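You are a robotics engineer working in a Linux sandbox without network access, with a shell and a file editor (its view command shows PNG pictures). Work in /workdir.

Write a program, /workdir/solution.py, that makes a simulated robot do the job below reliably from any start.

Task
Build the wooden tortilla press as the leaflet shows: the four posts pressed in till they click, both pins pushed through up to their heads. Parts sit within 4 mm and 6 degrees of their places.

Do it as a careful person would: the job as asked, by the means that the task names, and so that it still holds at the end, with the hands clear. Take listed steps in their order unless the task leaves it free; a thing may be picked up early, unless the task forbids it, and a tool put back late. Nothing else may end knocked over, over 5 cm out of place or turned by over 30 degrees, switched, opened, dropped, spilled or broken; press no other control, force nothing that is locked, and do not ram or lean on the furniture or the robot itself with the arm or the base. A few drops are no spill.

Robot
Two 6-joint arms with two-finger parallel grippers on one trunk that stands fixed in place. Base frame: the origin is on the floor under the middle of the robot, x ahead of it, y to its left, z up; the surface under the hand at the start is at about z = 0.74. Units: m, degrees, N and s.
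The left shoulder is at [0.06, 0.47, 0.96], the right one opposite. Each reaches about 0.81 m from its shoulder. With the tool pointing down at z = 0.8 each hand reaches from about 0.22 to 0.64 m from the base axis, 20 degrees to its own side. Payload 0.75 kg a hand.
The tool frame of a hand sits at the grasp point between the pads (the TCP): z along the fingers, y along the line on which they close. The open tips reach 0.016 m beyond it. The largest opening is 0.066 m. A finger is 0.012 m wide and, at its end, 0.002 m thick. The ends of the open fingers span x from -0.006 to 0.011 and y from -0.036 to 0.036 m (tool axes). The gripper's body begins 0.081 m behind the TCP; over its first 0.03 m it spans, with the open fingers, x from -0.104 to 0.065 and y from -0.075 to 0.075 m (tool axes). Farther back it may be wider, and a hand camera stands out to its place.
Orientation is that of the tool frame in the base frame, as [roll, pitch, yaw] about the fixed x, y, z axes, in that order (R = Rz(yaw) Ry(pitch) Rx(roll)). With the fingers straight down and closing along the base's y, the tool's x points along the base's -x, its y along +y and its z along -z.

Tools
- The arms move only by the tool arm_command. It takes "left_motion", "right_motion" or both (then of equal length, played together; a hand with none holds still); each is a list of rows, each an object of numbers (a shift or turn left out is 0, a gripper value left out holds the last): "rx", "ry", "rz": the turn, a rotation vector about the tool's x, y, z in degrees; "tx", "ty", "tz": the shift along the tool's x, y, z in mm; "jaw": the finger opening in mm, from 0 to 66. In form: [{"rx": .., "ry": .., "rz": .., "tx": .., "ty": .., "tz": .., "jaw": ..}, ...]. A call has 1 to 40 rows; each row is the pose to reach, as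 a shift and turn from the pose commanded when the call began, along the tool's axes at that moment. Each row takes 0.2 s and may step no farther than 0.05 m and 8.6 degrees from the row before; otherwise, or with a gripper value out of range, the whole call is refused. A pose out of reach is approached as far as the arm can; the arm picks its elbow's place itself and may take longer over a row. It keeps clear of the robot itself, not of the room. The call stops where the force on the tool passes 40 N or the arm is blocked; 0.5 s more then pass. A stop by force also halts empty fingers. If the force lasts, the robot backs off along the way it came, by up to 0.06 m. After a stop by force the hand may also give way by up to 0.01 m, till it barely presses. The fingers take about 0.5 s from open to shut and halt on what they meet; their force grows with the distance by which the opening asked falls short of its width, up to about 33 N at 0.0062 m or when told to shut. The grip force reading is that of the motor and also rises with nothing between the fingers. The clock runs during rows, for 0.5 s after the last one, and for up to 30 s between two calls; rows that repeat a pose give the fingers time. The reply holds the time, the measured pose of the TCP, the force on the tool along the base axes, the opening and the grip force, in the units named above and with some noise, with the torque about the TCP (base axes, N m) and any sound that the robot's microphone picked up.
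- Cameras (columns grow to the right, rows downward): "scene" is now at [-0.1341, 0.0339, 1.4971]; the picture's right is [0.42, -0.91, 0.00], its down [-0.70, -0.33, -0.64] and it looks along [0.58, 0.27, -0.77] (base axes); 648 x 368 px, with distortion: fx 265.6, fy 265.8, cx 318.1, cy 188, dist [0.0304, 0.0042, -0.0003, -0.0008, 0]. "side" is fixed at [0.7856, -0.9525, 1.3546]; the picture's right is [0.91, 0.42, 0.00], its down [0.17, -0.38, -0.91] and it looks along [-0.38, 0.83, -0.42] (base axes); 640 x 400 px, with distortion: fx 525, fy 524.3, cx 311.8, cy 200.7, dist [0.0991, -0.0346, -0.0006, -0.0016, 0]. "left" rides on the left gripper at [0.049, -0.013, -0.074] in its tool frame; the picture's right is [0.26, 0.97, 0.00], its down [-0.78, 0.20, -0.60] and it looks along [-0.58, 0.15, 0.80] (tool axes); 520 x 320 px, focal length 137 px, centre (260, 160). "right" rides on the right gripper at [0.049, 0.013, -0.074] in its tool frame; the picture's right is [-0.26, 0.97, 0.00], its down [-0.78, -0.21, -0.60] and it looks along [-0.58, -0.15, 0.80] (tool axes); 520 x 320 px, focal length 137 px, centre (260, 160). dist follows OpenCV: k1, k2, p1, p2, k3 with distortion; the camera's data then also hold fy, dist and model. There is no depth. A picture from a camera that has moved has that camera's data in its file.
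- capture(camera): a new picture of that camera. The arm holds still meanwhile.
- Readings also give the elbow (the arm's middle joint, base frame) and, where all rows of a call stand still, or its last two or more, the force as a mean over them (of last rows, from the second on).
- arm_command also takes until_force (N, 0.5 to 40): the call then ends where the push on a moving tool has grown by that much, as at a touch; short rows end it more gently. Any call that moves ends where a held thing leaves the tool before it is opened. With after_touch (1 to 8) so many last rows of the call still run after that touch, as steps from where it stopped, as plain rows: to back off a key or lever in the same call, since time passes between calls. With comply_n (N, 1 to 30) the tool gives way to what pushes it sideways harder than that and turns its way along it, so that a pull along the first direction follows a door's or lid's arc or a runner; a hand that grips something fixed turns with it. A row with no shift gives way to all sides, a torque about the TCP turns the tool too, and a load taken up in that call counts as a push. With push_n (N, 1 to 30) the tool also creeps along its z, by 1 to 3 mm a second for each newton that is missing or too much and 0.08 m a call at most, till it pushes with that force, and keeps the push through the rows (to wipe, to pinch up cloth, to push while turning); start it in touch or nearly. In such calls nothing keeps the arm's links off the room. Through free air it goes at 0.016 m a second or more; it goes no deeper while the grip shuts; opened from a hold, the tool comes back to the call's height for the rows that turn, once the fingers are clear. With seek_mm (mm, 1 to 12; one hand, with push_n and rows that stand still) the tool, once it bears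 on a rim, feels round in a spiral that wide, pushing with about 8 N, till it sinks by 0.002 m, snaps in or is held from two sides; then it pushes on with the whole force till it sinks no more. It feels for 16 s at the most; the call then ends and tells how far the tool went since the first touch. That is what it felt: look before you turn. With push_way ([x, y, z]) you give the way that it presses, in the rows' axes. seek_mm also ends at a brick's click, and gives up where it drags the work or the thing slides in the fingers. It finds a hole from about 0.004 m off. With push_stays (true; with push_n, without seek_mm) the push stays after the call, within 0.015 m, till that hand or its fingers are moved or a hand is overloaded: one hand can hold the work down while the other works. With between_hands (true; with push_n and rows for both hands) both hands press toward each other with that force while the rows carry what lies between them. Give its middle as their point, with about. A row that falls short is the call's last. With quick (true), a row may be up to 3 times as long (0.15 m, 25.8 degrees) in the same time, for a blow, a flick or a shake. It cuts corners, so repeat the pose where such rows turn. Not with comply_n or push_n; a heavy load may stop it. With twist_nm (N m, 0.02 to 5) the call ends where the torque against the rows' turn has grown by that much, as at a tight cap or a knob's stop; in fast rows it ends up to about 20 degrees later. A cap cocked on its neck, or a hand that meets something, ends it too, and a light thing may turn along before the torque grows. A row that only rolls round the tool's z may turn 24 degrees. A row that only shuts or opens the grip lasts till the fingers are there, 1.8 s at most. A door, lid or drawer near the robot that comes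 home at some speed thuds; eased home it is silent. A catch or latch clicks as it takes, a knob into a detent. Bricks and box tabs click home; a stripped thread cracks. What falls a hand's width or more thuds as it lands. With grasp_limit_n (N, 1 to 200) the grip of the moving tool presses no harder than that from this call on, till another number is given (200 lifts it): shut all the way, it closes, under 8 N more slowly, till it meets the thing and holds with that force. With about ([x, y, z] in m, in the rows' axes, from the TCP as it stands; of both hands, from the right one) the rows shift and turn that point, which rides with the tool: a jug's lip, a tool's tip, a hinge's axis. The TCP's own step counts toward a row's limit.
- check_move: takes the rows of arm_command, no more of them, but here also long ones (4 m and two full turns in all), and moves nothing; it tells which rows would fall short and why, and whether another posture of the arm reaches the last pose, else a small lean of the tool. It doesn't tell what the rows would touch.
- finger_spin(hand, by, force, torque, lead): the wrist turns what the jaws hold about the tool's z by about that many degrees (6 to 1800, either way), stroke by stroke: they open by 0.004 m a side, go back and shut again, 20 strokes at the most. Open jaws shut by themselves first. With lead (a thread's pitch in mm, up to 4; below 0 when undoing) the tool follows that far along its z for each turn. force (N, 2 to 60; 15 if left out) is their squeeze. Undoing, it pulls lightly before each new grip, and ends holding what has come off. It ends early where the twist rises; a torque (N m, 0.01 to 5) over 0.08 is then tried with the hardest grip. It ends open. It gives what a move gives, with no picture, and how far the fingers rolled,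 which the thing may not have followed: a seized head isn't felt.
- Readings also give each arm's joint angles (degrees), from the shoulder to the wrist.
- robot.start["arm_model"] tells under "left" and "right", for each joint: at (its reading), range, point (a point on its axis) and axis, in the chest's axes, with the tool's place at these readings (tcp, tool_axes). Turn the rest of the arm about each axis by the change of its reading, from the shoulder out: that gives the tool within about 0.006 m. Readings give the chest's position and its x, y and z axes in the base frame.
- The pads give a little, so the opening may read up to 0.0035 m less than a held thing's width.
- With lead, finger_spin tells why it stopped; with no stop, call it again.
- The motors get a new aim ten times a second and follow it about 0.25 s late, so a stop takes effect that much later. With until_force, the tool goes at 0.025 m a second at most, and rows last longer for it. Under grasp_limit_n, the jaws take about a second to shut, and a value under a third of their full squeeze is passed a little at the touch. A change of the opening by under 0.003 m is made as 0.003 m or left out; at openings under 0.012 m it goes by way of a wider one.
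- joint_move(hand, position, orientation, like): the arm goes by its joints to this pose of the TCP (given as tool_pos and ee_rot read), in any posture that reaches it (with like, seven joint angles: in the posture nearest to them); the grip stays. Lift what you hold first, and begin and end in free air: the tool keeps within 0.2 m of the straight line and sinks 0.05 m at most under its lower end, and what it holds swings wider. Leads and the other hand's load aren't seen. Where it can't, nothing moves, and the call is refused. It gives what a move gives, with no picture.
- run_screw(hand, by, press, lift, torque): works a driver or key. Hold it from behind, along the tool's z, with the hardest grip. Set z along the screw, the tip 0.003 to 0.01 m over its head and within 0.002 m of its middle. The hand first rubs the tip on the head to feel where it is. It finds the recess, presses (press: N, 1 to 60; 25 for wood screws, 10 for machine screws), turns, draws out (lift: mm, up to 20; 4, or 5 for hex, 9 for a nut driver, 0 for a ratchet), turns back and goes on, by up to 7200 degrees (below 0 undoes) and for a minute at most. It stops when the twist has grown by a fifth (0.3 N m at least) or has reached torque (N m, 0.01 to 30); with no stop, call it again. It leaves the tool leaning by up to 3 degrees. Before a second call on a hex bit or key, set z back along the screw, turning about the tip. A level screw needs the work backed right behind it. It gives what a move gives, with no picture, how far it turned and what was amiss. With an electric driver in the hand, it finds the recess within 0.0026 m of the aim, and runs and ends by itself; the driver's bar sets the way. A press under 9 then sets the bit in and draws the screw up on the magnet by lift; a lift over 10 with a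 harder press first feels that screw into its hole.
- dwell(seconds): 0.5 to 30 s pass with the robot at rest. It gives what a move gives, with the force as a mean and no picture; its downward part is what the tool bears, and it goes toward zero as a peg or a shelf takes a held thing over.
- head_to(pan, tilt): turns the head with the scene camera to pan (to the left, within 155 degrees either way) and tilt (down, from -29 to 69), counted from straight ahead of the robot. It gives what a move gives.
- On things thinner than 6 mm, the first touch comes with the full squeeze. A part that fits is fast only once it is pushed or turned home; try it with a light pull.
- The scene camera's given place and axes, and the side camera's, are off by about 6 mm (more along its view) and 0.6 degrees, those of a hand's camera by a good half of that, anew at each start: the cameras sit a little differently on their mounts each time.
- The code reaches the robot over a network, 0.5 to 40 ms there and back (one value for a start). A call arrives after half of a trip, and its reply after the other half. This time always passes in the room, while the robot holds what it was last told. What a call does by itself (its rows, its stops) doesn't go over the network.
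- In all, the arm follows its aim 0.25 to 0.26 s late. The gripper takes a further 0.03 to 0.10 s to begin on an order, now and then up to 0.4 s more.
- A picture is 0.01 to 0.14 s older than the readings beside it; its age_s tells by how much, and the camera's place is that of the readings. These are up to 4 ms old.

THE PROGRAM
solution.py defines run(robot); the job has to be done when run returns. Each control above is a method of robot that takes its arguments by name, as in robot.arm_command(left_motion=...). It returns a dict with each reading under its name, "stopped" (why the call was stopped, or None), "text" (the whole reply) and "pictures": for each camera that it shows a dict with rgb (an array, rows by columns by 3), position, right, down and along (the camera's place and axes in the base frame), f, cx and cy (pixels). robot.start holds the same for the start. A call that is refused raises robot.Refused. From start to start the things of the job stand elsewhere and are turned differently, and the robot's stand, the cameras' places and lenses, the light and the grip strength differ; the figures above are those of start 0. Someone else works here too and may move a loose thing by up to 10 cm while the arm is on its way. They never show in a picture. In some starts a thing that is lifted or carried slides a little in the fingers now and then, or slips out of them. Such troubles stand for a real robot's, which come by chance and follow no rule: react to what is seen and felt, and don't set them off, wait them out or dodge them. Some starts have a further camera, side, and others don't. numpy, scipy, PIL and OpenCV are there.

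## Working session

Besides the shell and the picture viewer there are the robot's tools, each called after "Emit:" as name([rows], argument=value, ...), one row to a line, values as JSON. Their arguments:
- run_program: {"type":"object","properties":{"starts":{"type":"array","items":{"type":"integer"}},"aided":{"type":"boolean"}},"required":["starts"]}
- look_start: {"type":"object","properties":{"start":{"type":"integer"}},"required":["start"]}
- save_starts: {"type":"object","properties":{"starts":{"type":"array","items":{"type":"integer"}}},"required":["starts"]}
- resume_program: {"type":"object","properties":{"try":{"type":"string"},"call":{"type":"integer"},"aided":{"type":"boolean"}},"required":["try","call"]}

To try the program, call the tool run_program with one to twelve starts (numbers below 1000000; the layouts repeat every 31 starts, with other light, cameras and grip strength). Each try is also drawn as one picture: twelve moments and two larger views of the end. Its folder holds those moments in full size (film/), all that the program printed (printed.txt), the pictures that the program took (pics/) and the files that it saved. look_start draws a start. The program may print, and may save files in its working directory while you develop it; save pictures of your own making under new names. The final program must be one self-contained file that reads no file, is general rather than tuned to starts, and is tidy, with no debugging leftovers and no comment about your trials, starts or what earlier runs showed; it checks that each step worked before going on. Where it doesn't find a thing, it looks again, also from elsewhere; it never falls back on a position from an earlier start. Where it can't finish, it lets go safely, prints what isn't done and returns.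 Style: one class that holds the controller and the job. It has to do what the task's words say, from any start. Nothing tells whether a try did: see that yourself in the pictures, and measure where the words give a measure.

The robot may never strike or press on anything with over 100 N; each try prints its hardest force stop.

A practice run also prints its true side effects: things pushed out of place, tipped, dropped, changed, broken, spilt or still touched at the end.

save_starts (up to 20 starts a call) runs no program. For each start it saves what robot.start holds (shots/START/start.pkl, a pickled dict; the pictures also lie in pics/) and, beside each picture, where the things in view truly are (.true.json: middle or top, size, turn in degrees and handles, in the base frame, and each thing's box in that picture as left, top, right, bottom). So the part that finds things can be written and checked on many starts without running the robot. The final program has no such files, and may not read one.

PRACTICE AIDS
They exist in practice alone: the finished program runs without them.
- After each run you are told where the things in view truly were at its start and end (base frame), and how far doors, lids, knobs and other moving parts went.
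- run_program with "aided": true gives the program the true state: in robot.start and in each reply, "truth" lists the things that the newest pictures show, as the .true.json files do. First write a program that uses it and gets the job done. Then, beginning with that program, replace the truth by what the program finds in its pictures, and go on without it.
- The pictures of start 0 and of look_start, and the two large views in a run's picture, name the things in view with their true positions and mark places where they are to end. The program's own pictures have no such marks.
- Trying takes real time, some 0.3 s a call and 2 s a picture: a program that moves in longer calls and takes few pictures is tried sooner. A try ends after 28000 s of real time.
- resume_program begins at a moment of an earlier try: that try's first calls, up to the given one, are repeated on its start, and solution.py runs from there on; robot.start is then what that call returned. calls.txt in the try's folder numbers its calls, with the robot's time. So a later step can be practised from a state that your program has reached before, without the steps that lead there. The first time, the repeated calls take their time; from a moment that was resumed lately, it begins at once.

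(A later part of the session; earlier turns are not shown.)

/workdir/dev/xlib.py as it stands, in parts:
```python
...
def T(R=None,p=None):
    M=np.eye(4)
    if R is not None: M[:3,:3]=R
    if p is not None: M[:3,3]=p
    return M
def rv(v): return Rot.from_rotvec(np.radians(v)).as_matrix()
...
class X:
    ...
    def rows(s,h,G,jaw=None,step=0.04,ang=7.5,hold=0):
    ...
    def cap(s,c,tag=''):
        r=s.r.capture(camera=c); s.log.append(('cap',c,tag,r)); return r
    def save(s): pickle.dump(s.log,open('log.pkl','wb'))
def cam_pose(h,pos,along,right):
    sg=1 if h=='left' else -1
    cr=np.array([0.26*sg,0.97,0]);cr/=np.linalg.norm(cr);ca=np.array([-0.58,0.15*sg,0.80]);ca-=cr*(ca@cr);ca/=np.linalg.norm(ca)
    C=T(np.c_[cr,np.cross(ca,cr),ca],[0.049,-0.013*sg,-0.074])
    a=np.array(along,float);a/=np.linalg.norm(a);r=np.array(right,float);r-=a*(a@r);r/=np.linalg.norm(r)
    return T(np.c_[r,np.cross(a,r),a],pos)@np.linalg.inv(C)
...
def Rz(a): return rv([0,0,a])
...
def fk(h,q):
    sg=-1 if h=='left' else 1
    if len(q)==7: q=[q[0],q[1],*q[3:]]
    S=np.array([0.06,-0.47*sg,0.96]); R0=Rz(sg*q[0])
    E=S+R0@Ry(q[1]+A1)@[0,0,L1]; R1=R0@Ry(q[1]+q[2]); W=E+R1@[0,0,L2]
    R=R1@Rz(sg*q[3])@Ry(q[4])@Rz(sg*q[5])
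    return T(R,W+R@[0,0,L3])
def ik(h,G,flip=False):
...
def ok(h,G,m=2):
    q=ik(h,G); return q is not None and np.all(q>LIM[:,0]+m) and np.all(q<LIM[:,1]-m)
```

Emit:
run_program(starts=[24], aided=true)

```text
start 24: the program ran to its end; ended at 10 s after 14 calls; force stops 0; side effects: none; picture: runs/005_start24/film.png
truly, at the start (base frame, m): press base middle [0.339, 0.256, 0.751], turned 2.0 degrees; top plate middle [0.312, 0.633, 0.763], turned 67.0 degrees; pressure block middle [0.519, -0.161, 0.757], turned 170.0 degrees; press lever middle [0.501, 0.512, 0.752], turned 75.0 degrees; steel pin middle [0.255, 0.076, 0.764], turned -71.0 degrees; steel pin middle [0.278, 0.008, 0.764], turned -71.0 degrees; short post middle [0.516, 0.215, 0.747], turned 170.0 degrees; short post middle [0.213, -0.017, 0.747], turned -22.0 degrees; tall post middle [0.513, 0.073, 0.747], turned 25.0 degrees; tall post middle [0.349, -0.189, 0.747], turned -17.0 degrees; slotted board middle [0.42, 0.01, 0.75], turned -90.0 degrees; pin rest middle [0.271, 0.043, 0.752], turned -71.0 degrees; leaflet middle [0.679, 0.309, 0.873], turned -93.0 degrees
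truly, at the end (base frame, m): press base middle [0.339, 0.256, 0.751], turned 2.0 degrees; top plate middle [0.312, 0.633, 0.763], turned 67.0 degrees; pressure block middle [0.519, -0.161, 0.757], turned 170.0 degrees; press lever middle [0.501, 0.512, 0.752], turned 75.0 degrees; steel pin middle [0.255, 0.076, 0.764], turned -71.0 degrees; steel pin middle [0.278, 0.008, 0.764], turned -71.0 degrees; short post middle [0.516, 0.215, 0.747], turned 170.0 degrees; short post middle [0.213, -0.017, 0.747], turned -22.0 degrees; tall post middle [0.513, 0.073, 0.747], turned 25.0 degrees; tall post middle [0.349, -0.189, 0.747], turned -17.0 degrees; leaflet middle [0.693, 0.311, 0.873], turned -96.0 degrees; slotted board middle [0.42, 0.01, 0.75], turned -90.0 degrees; pin rest middle [0.271, 0.043, 0.752], turned -71.0 degrees
left t 2.0 err mm [-4.8 -0.9 -0.7] deg [-0.1  0.9  0.3] F [-5.8, 0.8, -0.5] q [18.4, 28.5, 0.0, 74.6, -5.7, 59.0, 2.8] w 0.0661 None []
left t 3.3 err mm [-0.9 -7.  -0.2] deg [-0.3  0.7 -0.1] F [-9.7, 0.6, -0.8] q [5.4, 51.2, 0.0, 32.3, -0.4, 77.6, -12.6] w 0.0658 None []
no 0 0.06
no 0.11 0.06
left t 5.1 err mm [-2.1 -1.2 -2.3] deg [ 0.2  0.8 -0.4] F [-8.6, 4.1, -0.5] q [27.4, 55.5, 0.0, 35.5, -8.1, 72.0, 10.2] w 0.0661 None []
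left t 6.3 err mm [ -1.5   1.5 -13.3] deg [0.3 1.5 0.4] F [8.5, -2.7, 0.2] q [16.6, 45.0, 0.0, 57.3, -5.3, 60.3, 0.9] w 0.0661 None []
left t 7.4 err mm [ -1.5   0.4 -14.4] deg [-0.2  1.6  0.4] F [8.1, -0.7, -1.1] q [5.0, 41.5, 0.0, 64.0, -0.6, 56.5, -12.4] w 0.0661 None []
left t 8.4 err mm [ -0.2   0.4 -12.3] deg [-0.1  1.6  0.1] F [6.0, 0.3, -1.3] q [6.1, 39.3, 0.0, 76.3, -1.0, 46.4, -11.3] w 0.0661 None []
left t 10.0 err mm [-2.2 -1.2 -2.6] deg [ 0.3  0.7 -0.3] F [-6.8, 2.8, -0.1] q [27.7, 48.0, 0.0, 58.0, -9.3, 57.1, 13.1] w 0.0661 None []
```

```bash
cd /workdir; ls runs/005_start24/pics; python3 -c "
import cv2,glob,numpy as np
fs=sorted(glob.glob('runs/005_start24/pics/0*_left.png'))[1:]
ims=[cv2.resize(cv2.rotate(cv2.imread(f),cv2.ROTATE_180),None,fx=1.8,fy=1.8,interpolation=cv2.INTER_CUBIC) for f in fs]
ims.append(ims[0]*0)
cv2.imwrite('tmp/m.png',np.vstack([np.hstack(ims[i*2:i*2+2]) for i in range(4)]))
"
```

```text
000_left.json
000_left.png
000_right.json
000_right.png
000_scene.json
000_scene.png
000_side.json
000_side.png
002_left.json
002_left.png
004_left.json
004_left.png
007_left.json
007_left.png
009_left.json
009_left.png
011_left.json
011_left.png
013_left.json
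013_left.png
015_left.json
015_left.png
```

View /workdir/tmp/m.png

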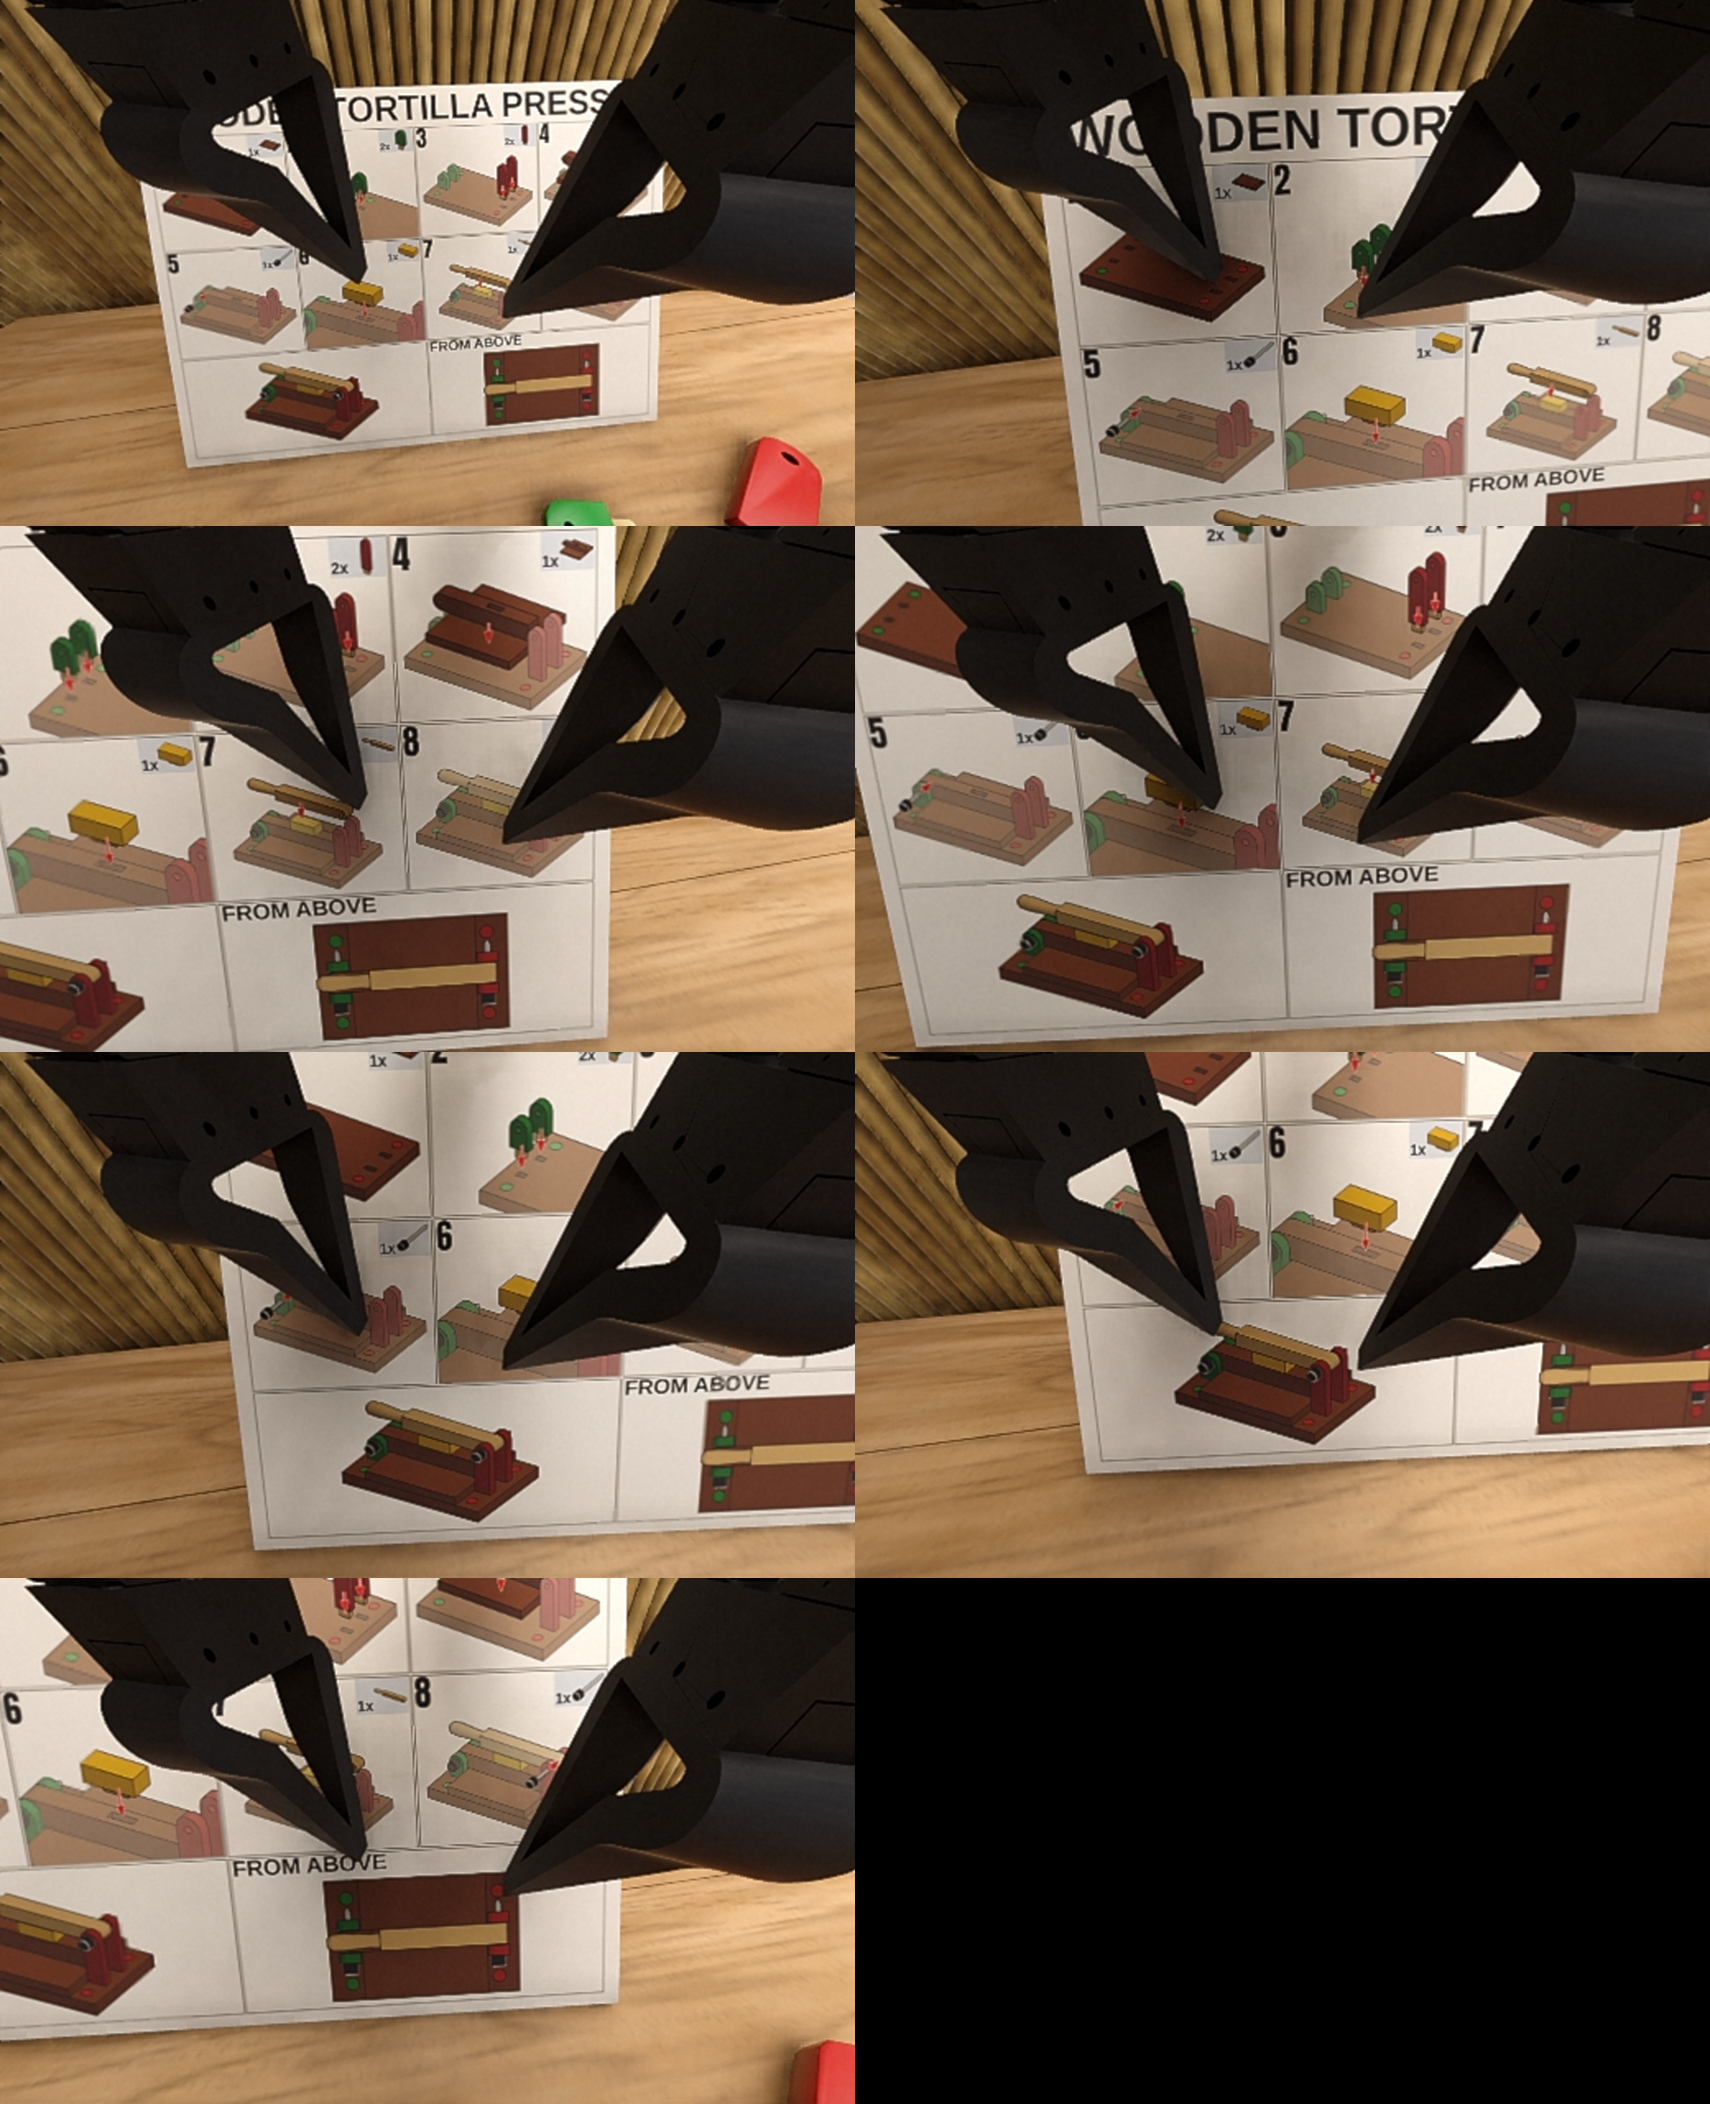

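```bash
cd /workdir; python3 -c "
import cv2,glob,numpy as np
def c(n,x0,y0,x1,y1,f=6):
    im=cv2.rotate(cv2.imread(f'runs/005_start24/pics/{n}_left.png'),cv2.ROTATE_180)[y0:y1,x0:x1]
    im=(255*(im/255.)**0.7).astype(np.uint8)
    return cv2.resize(im,None,fx=f,fy=f,interpolation=cv2.INTER_LANCZOS4)
a=c('007',180,225,320,320);b=c('011',195,200,335,295);d=c('007',235,25,375,120);e=c('007',0,145,140,240)
cv2.imwrite('tmp/m.png',np.vstack([np.hstack([a,b]),np.hstack([d,e])]))
"
```

```text
(no output)
```

View /workdir/tmp/m.png

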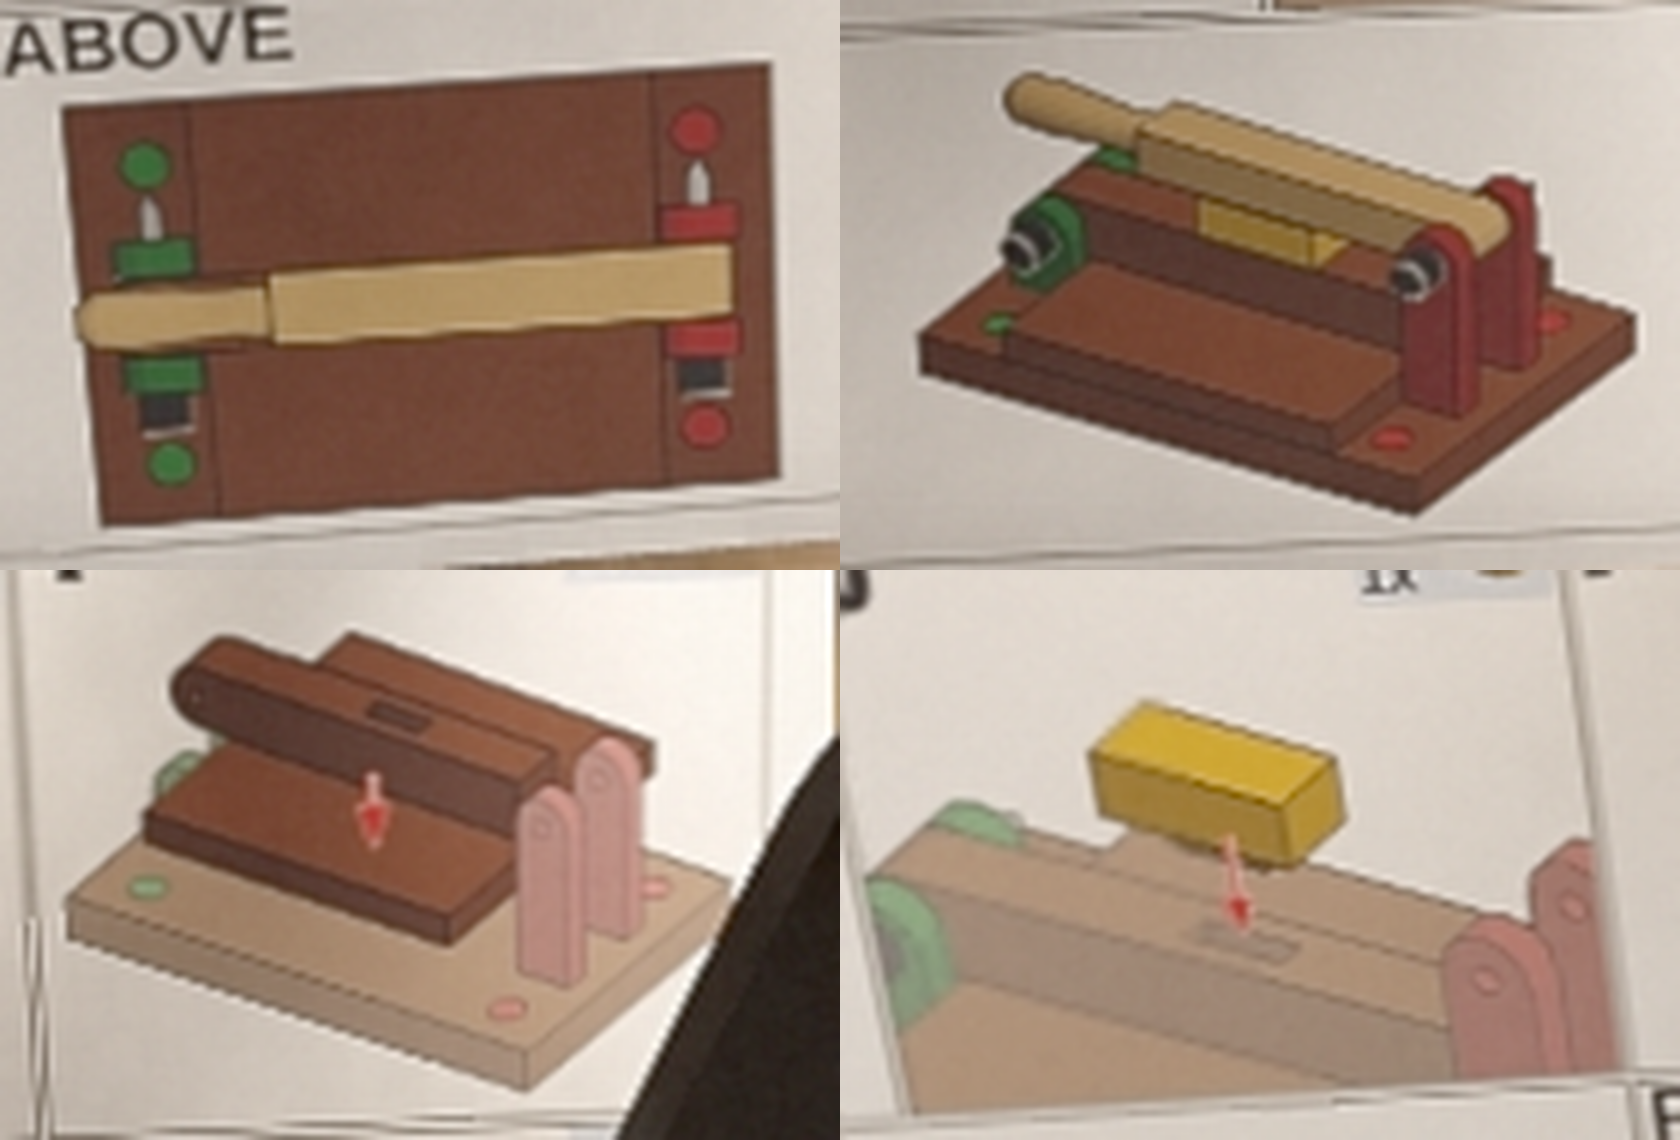

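```bash
cd /workdir && cat >> dev/xlib.py <<'E'
def view(h,target,dist,az,el,roll=0,v=-25):
    """camera at dist from target, seen from azimuth az / elevation el; target v degrees above the picture's centre"""
    d=-np.array([np.cos(np.radians(el))*np.cos(np.radians(az)),np.cos(np.radians(el))*np.sin(np.radians(az)),np.sin(np.radians(el))])
    right=np.array([np.sin(np.radians(az)),-np.cos(np.radians(az)),0.])
    right=rv(d*roll)@right
    along=rv(right*v)@d
    return cam_pose(h,np.array(target)-d*dist,along,right)
BODY=np.array([[x,y,z] for x in(-0.104,0.065) for y in(-.075,.075) for z in(-0.081,-0.111)]+[[0,.036,.016],[0,-.036,.016],[0,0,-0.2]])
def lowest(G): return (BODY@G[:3,:3].T+G[:3,3])[:,2].min()
def goto(x,h,G,jaw=None):
    """joint-space path"""
    q0=ik(h,x.cmd[h]);q1=ik(h,G)
    n=int(np.ceil(max(np.abs(q1-q0).max(),1)/3.0))
    P=[fk(h,q0+(q1-q0)*i/n) for i in range(1,n+1)]
    while P:
        c,P=P[:38],P[38:]; rows=[]
        for M in c:
            D=np.linalg.inv(x.cmd[h])@M
            rows.append(dict(zip(('rx','ry','rz','tx','ty','tz'),map(float,[*np.degrees(Rot.from_matrix(D[:3,:3]).as_rotvec()),*D[:3,3]*1000]))))
            if jaw is not None: rows[-1]['jaw']=jaw
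        r=x.r.arm_command(**{h+'_motion':rows}); x.cmd[h]=c[-1]; x.last=r
        if r['stopped']: print('STOP',r['stopped'])
    x.log.append(('go',h,G,{k:v for k,v in r.items() if k!='pictures'}))
    return r
E
cat > dev/e1.py <<'E'
def run(robot):
    x=X(robot)
    th={}
    for t in robot.start['truth']: th.setdefault(t['name'],[]).append(t)
    plan=[('left','press base',0,0.2),('left','top plate',0,0.17),('left','press lever',0,0.17),('left','short post',0,0.13),('right','tall post',1,0.13),('right','pressure block',0,0.13),('right','pin rest',0,0.14),('right','slotted board',0,0.17)]
    for h,n,i,d in plan:
        c=np.array(th[n][i]['centre']); sh=np.array([0.06,0.47 if h=='left' else -0.47])
        az0=np.degrees(np.arctan2(*(sh-c[:2])[::-1]))
        for daz,el,roll in [(0,88,0),(70,60,0),(-70,60,0),(0,55,0),(0,40,180),(45,40,180),(-45,40,180)]:
            for dd in (0,0.02,0.04,0.07):
                G=view(h,c,d+dd,az0+daz,el,roll,v=-15)
                if ok(h,G,4) and lowest(G)>0.80 and G[0,3]<0.54: break
            else: print('no',n,daz,el,roll); continue
            U=x.cmd[h].copy();U[2,3]+=0.04
            V=G.copy();V[2,3]+=0.04
            if ok(h,U): goto(x,h,U)
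            if ok(h,V): goto(x,h,V)
            r=goto(x,h,G)
            x.cap(h,n)
    x.save()
E
cat dev/xlib.py dev/e1.py > solution.py
```

```text
(no output)
```

Emit:
run_program(starts=[3], aided=true)

```text
start 3: the program ran to its end; ended at 298 s after 132 calls; force stops 0; side effects: none; picture: runs/006_start3/film.png
truly, at the start (base frame, m): press base middle [0.31, 0.132, 0.751], turned -95.0 degrees; top plate middle [0.322, 0.435, 0.763], turned 11.0 degrees; pressure block middle [0.276, -0.287, 0.757], turned -12.0 degrees; press lever middle [0.545, 0.386, 0.752], turned 58.0 degrees; steel pin middle [0.249, -0.069, 0.764], turned -73.0 degrees; steel pin middle [0.27, -0.137, 0.764], turned -73.0 degrees; short post middle [0.492, 0.196, 0.747], turned -50.0 degrees; short post middle [0.514, 0.063, 0.747], turned 4.0 degrees; tall post middle [0.513, -0.146, 0.747], turned -177.0 degrees; tall post middle [0.401, -0.308, 0.747], turned -87.0 degrees; slotted board middle [0.42, -0.14, 0.75], turned -90.0 degrees; pin rest middle [0.265, -0.101, 0.752], turned -73.0 degrees; leaflet middle [0.673, 0.029, 0.873], turned -96.0 degrees
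truly, at the end (base frame, m): press base middle [0.31, 0.132, 0.751], turned -95.0 degrees; top plate middle [0.322, 0.435, 0.763], turned 11.0 degrees; pressure block middle [0.276, -0.287, 0.757], turned -12.0 degrees; press lever middle [0.545, 0.386, 0.752], turned 58.0 degrees; steel pin middle [0.249, -0.069, 0.764], turned -73.0 degrees; steel pin middle [0.27, -0.137, 0.764], turned -73.0 degrees; short post middle [0.492, 0.196, 0.747], turned -50.0 degrees; short post middle [0.514, 0.063, 0.747], turned 4.0 degrees; tall post middle [0.513, -0.146, 0.747], turned -177.0 degrees; tall post middle [0.401, -0.308, 0.747], turned -87.0 degrees; slotted board middle [0.42, -0.14, 0.75], turned -90.0 degrees; pin rest middle [0.265, -0.101, 0.752], turned -73.0 degrees; leaflet middle [0.673, 0.029, 0.873], turned -96.0 degrees
no press base 0 40 180
no press base 45 40 180
no press base -45 40 180
no top plate 0 40 180
no top plate 45 40 180
no top plate -45 40 180
no press lever 0 88 0
no press lever 0 40 180
no press lever 45 40 180
no press lever -45 40 180
no short post 0 40 180
no short post 45 40 180
no short post -45 40 180
no tall post 0 40 180
no tall post 45 40 180
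no tall post -45 40 180
no pressure block 0 40 180
no pressure block 45 40 180
no pressure block -45 40 180
no pin rest 0 40 180
no pin rest 45 40 180
no pin rest -45 40 180
no slotted board 0 40 180
no slotted board 45 40 180
no slotted board -45 40 180
```

```bash
cd /workdir; cat > dev/mont.py <<'E'
import cv2,numpy as np
def mont(ims,n,f='tmp/m.png',labels=None):
    ims=[np.ascontiguousarray(i) for i in ims]
    H=max(i.shape[0] for i in ims);W=max(i.shape[1] for i in ims)
    ims=[cv2.copyMakeBorder(i,0,H-i.shape[0],0,W-i.shape[1],0) for i in ims]
    for k,i in enumerate(ims): cv2.putText(i,str(labels[k]) if labels else str(k),(4,16),0,0.55,(255,255,0),1,cv2.LINE_AA)
    while len(ims)%n: ims.append(ims[0]*0)
    cv2.imwrite(f,np.vstack([np.hstack(ims[i:i+n]) for i in range(0,len(ims),n)]))
E
python3 -c "
import pickle,cv2
from dev.mont import mont
L=pickle.load(open('runs/006_start3/log.pkl','rb'))
ims=[l[3]['pictures'][l[1]]['rgb'][...,::-1] for l in L if l[0]=='cap']
c=[cv2.resize(i[20:220,140:380],None,fx=2,fy=2,interpolation=cv2.INTER_CUBIC) for i in ims]
mont(c[:15],4,'tmp/m.png');mont(c[15:],4,'tmp/m2.png',list(range(15,40)))
"
```

```text
(no output)
```

View /workdir/tmp/m.png

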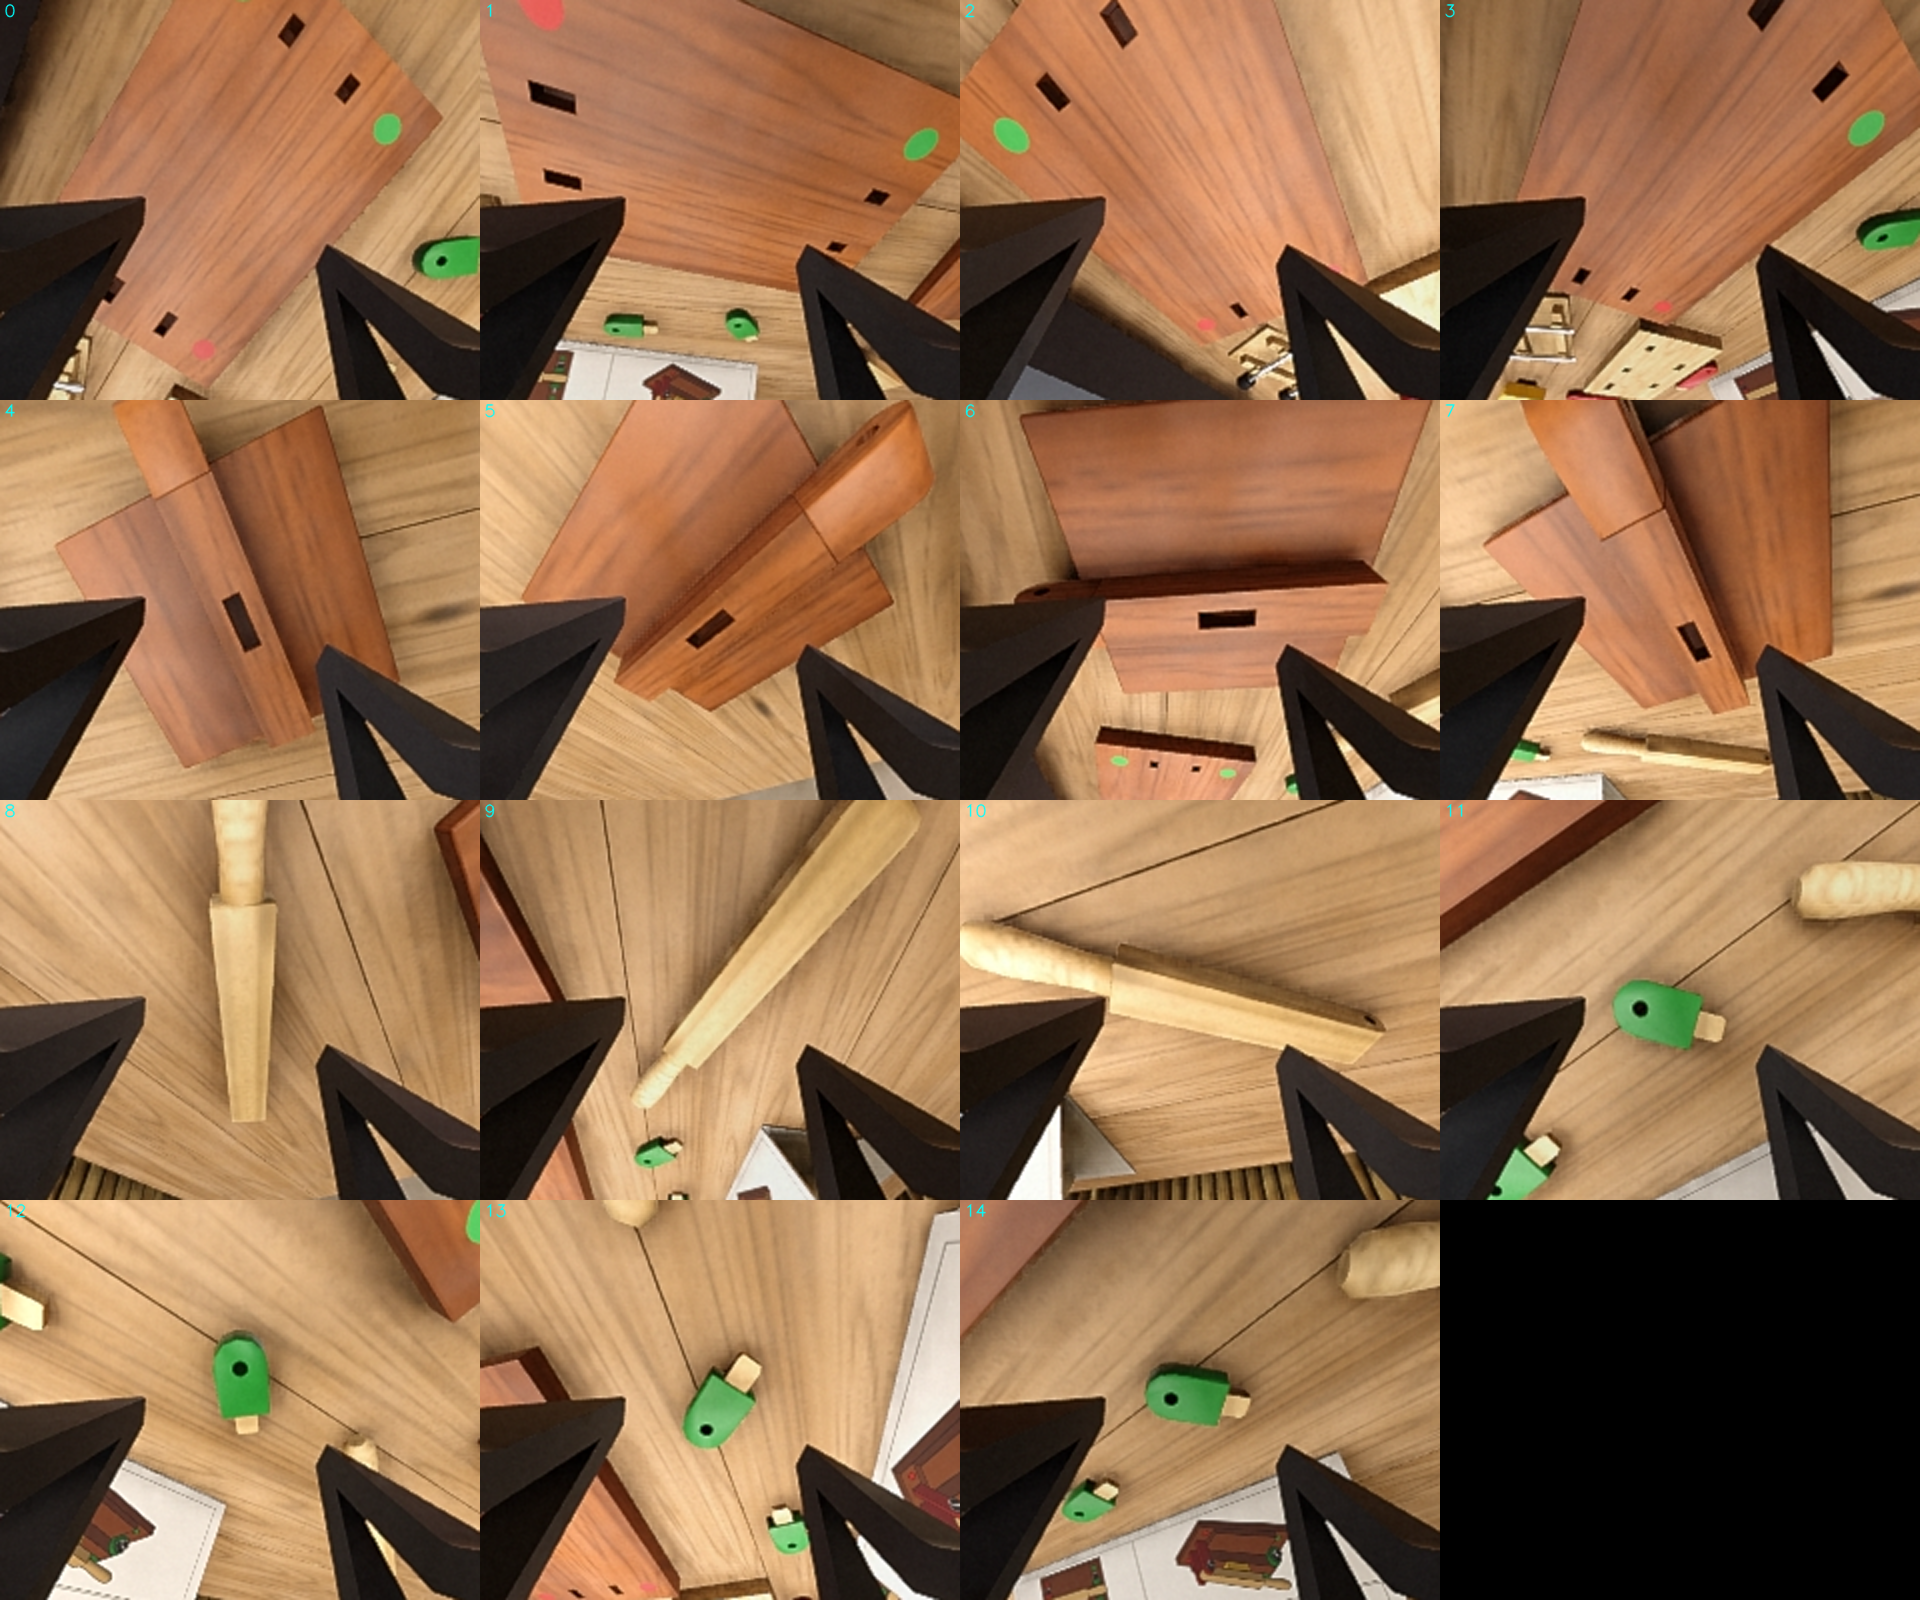

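View /workdir/tmp/m2.png

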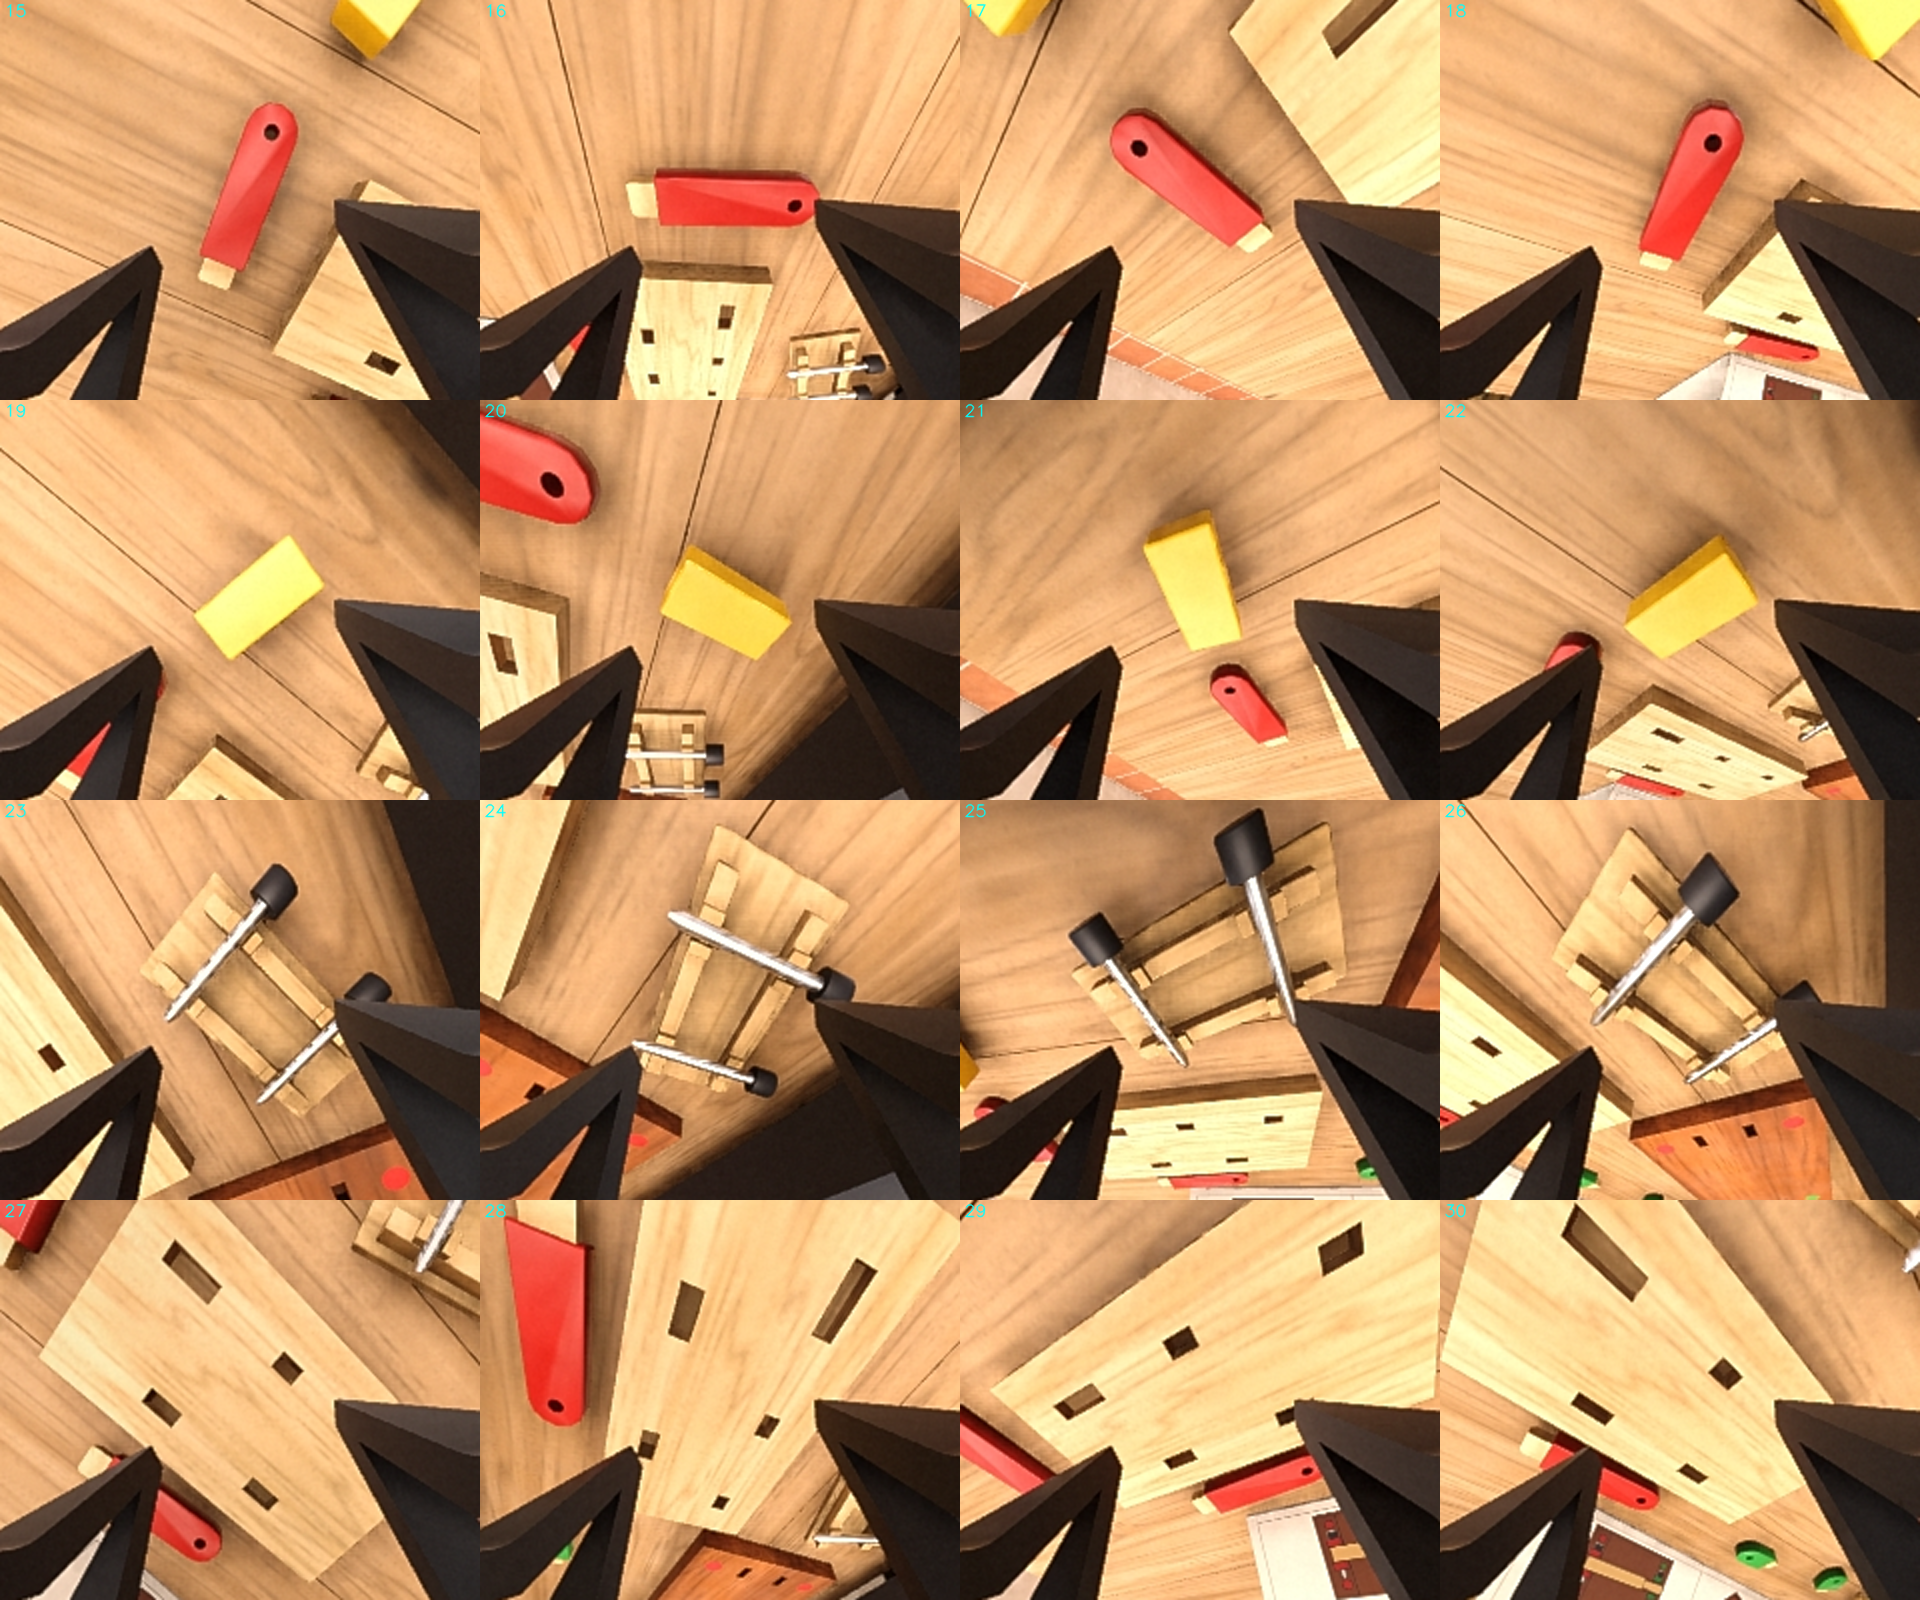

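```bash
cd /workdir
cat > dev/vis0.py <<'E'
import numpy as np, cv2
from scipy.spatial import ConvexHull
from scipy.spatial.transform import Rotation as Rot
from types import SimpleNamespace as NS
def solid(pts,mat,step=0.002):
    pts=np.array(pts,float)/1000; H=ConvexHull(pts)
    pl,idx=np.unique(np.round(H.equations,7),axis=0,return_inverse=True)
    P=[];Tn=[];N1=[];N2=[]
    for i,s in enumerate(H.simplices):
        for k,j in enumerate(H.neighbors[i]):
            if j>i and pl[idx[i],:3]@pl[idx[j],:3]<0.9999:
                a,b=pts[np.delete(s,k)];L=np.linalg.norm(b-a)
                if L<0.0006: continue
                n=max(1,int(round(L/step)))
                for f in (np.arange(n)+.5)/n: P.append(a+(b-a)*f);Tn.append((b-a)/L);N1.append(pl[idx[i],:3]);N2.append(pl[idx[j],:3])
    return NS(pts=pts,planes=pl,mat=mat,P=np.array(P),T=np.array(Tn),N1=np.array(N1),N2=np.array(N2))
def box(x0,x1,y0,y1,z0,z1): return [(x,y,z) for x in(x0,x1) for y in(y0,y1) for z in(z0,z1)]
def campose(p):
    M=np.eye(4);R=np.c_[p['right'],p['down'],p['along']];M[:3,:3]=Rot.from_matrix(R).as_matrix();M[:3,3]=p['position'];return M
def proj(p,Pc):
    x=Pc[...,0]/Pc[...,2];y=Pc[...,1]/Pc[...,2]
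    if 'dist' in p:
        k1,k2,p1,p2,k3=p['dist'];r=x*x+y*y;g=1+r*(k1+r*(k2+r*k3))
        x,y=x*g+2*p1*x*y+p2*(r+2*x*x),y*g+p1*(r+2*y*y)+2*p2*x*y
    return np.stack([p['f']*x+p['cx'],p.get('fy',p['f'])*y+p['cy']],-1)
def tf(M,P): return P@M[:3,:3].T+M[:3,3]
def rect(p,C,M,ext,res=0.00025,half=0.0):
    xs=np.arange(ext[0],ext[1],res);ys=np.arange(ext[3],ext[2],-res)
    X,Y=np.meshgrid(xs,ys);P=np.stack([X,Y,0*X],-1)
    uv=proj(p,tf(np.linalg.inv(C)@M,P)).astype(np.float32)-half
    return cv2.remap(p['rgb'],uv[...,0],uv[...,1],cv2.INTER_CUBIC)[...,::-1].copy()
E
cat > tmp/a.py <<'E'
import pickle,sys; sys.path.insert(0,'.')
from dev.vis0 import *; from dev.xlib import T,Rz; from dev.mont import mont
L=pickle.load(open('runs/006_start3/log.pkl','rb'))
caps=[l[3]['pictures'][l[1]] for l in L if l[0]=='cap']
M=T(Rz(-95),[0.31,0.132,0.762])
ims=[]
for p in caps[:4]:
    im=rect(p,campose(p),M,(-.18,.18,-.13,.13),0.0005)
    cv2.rectangle(im,(100,90),(620,430),(255,255,0));ims.append(im)
mont(ims,2)
print(caps[0].keys(), [c['f'] for c in caps[:2]])
E
python3 tmp/a.py
```

```text
dict_keys(['position', 'right', 'down', 'along', 'f', 'cx', 'cy', 'age_s', 'rgb']) [136.8, 136.8]
```

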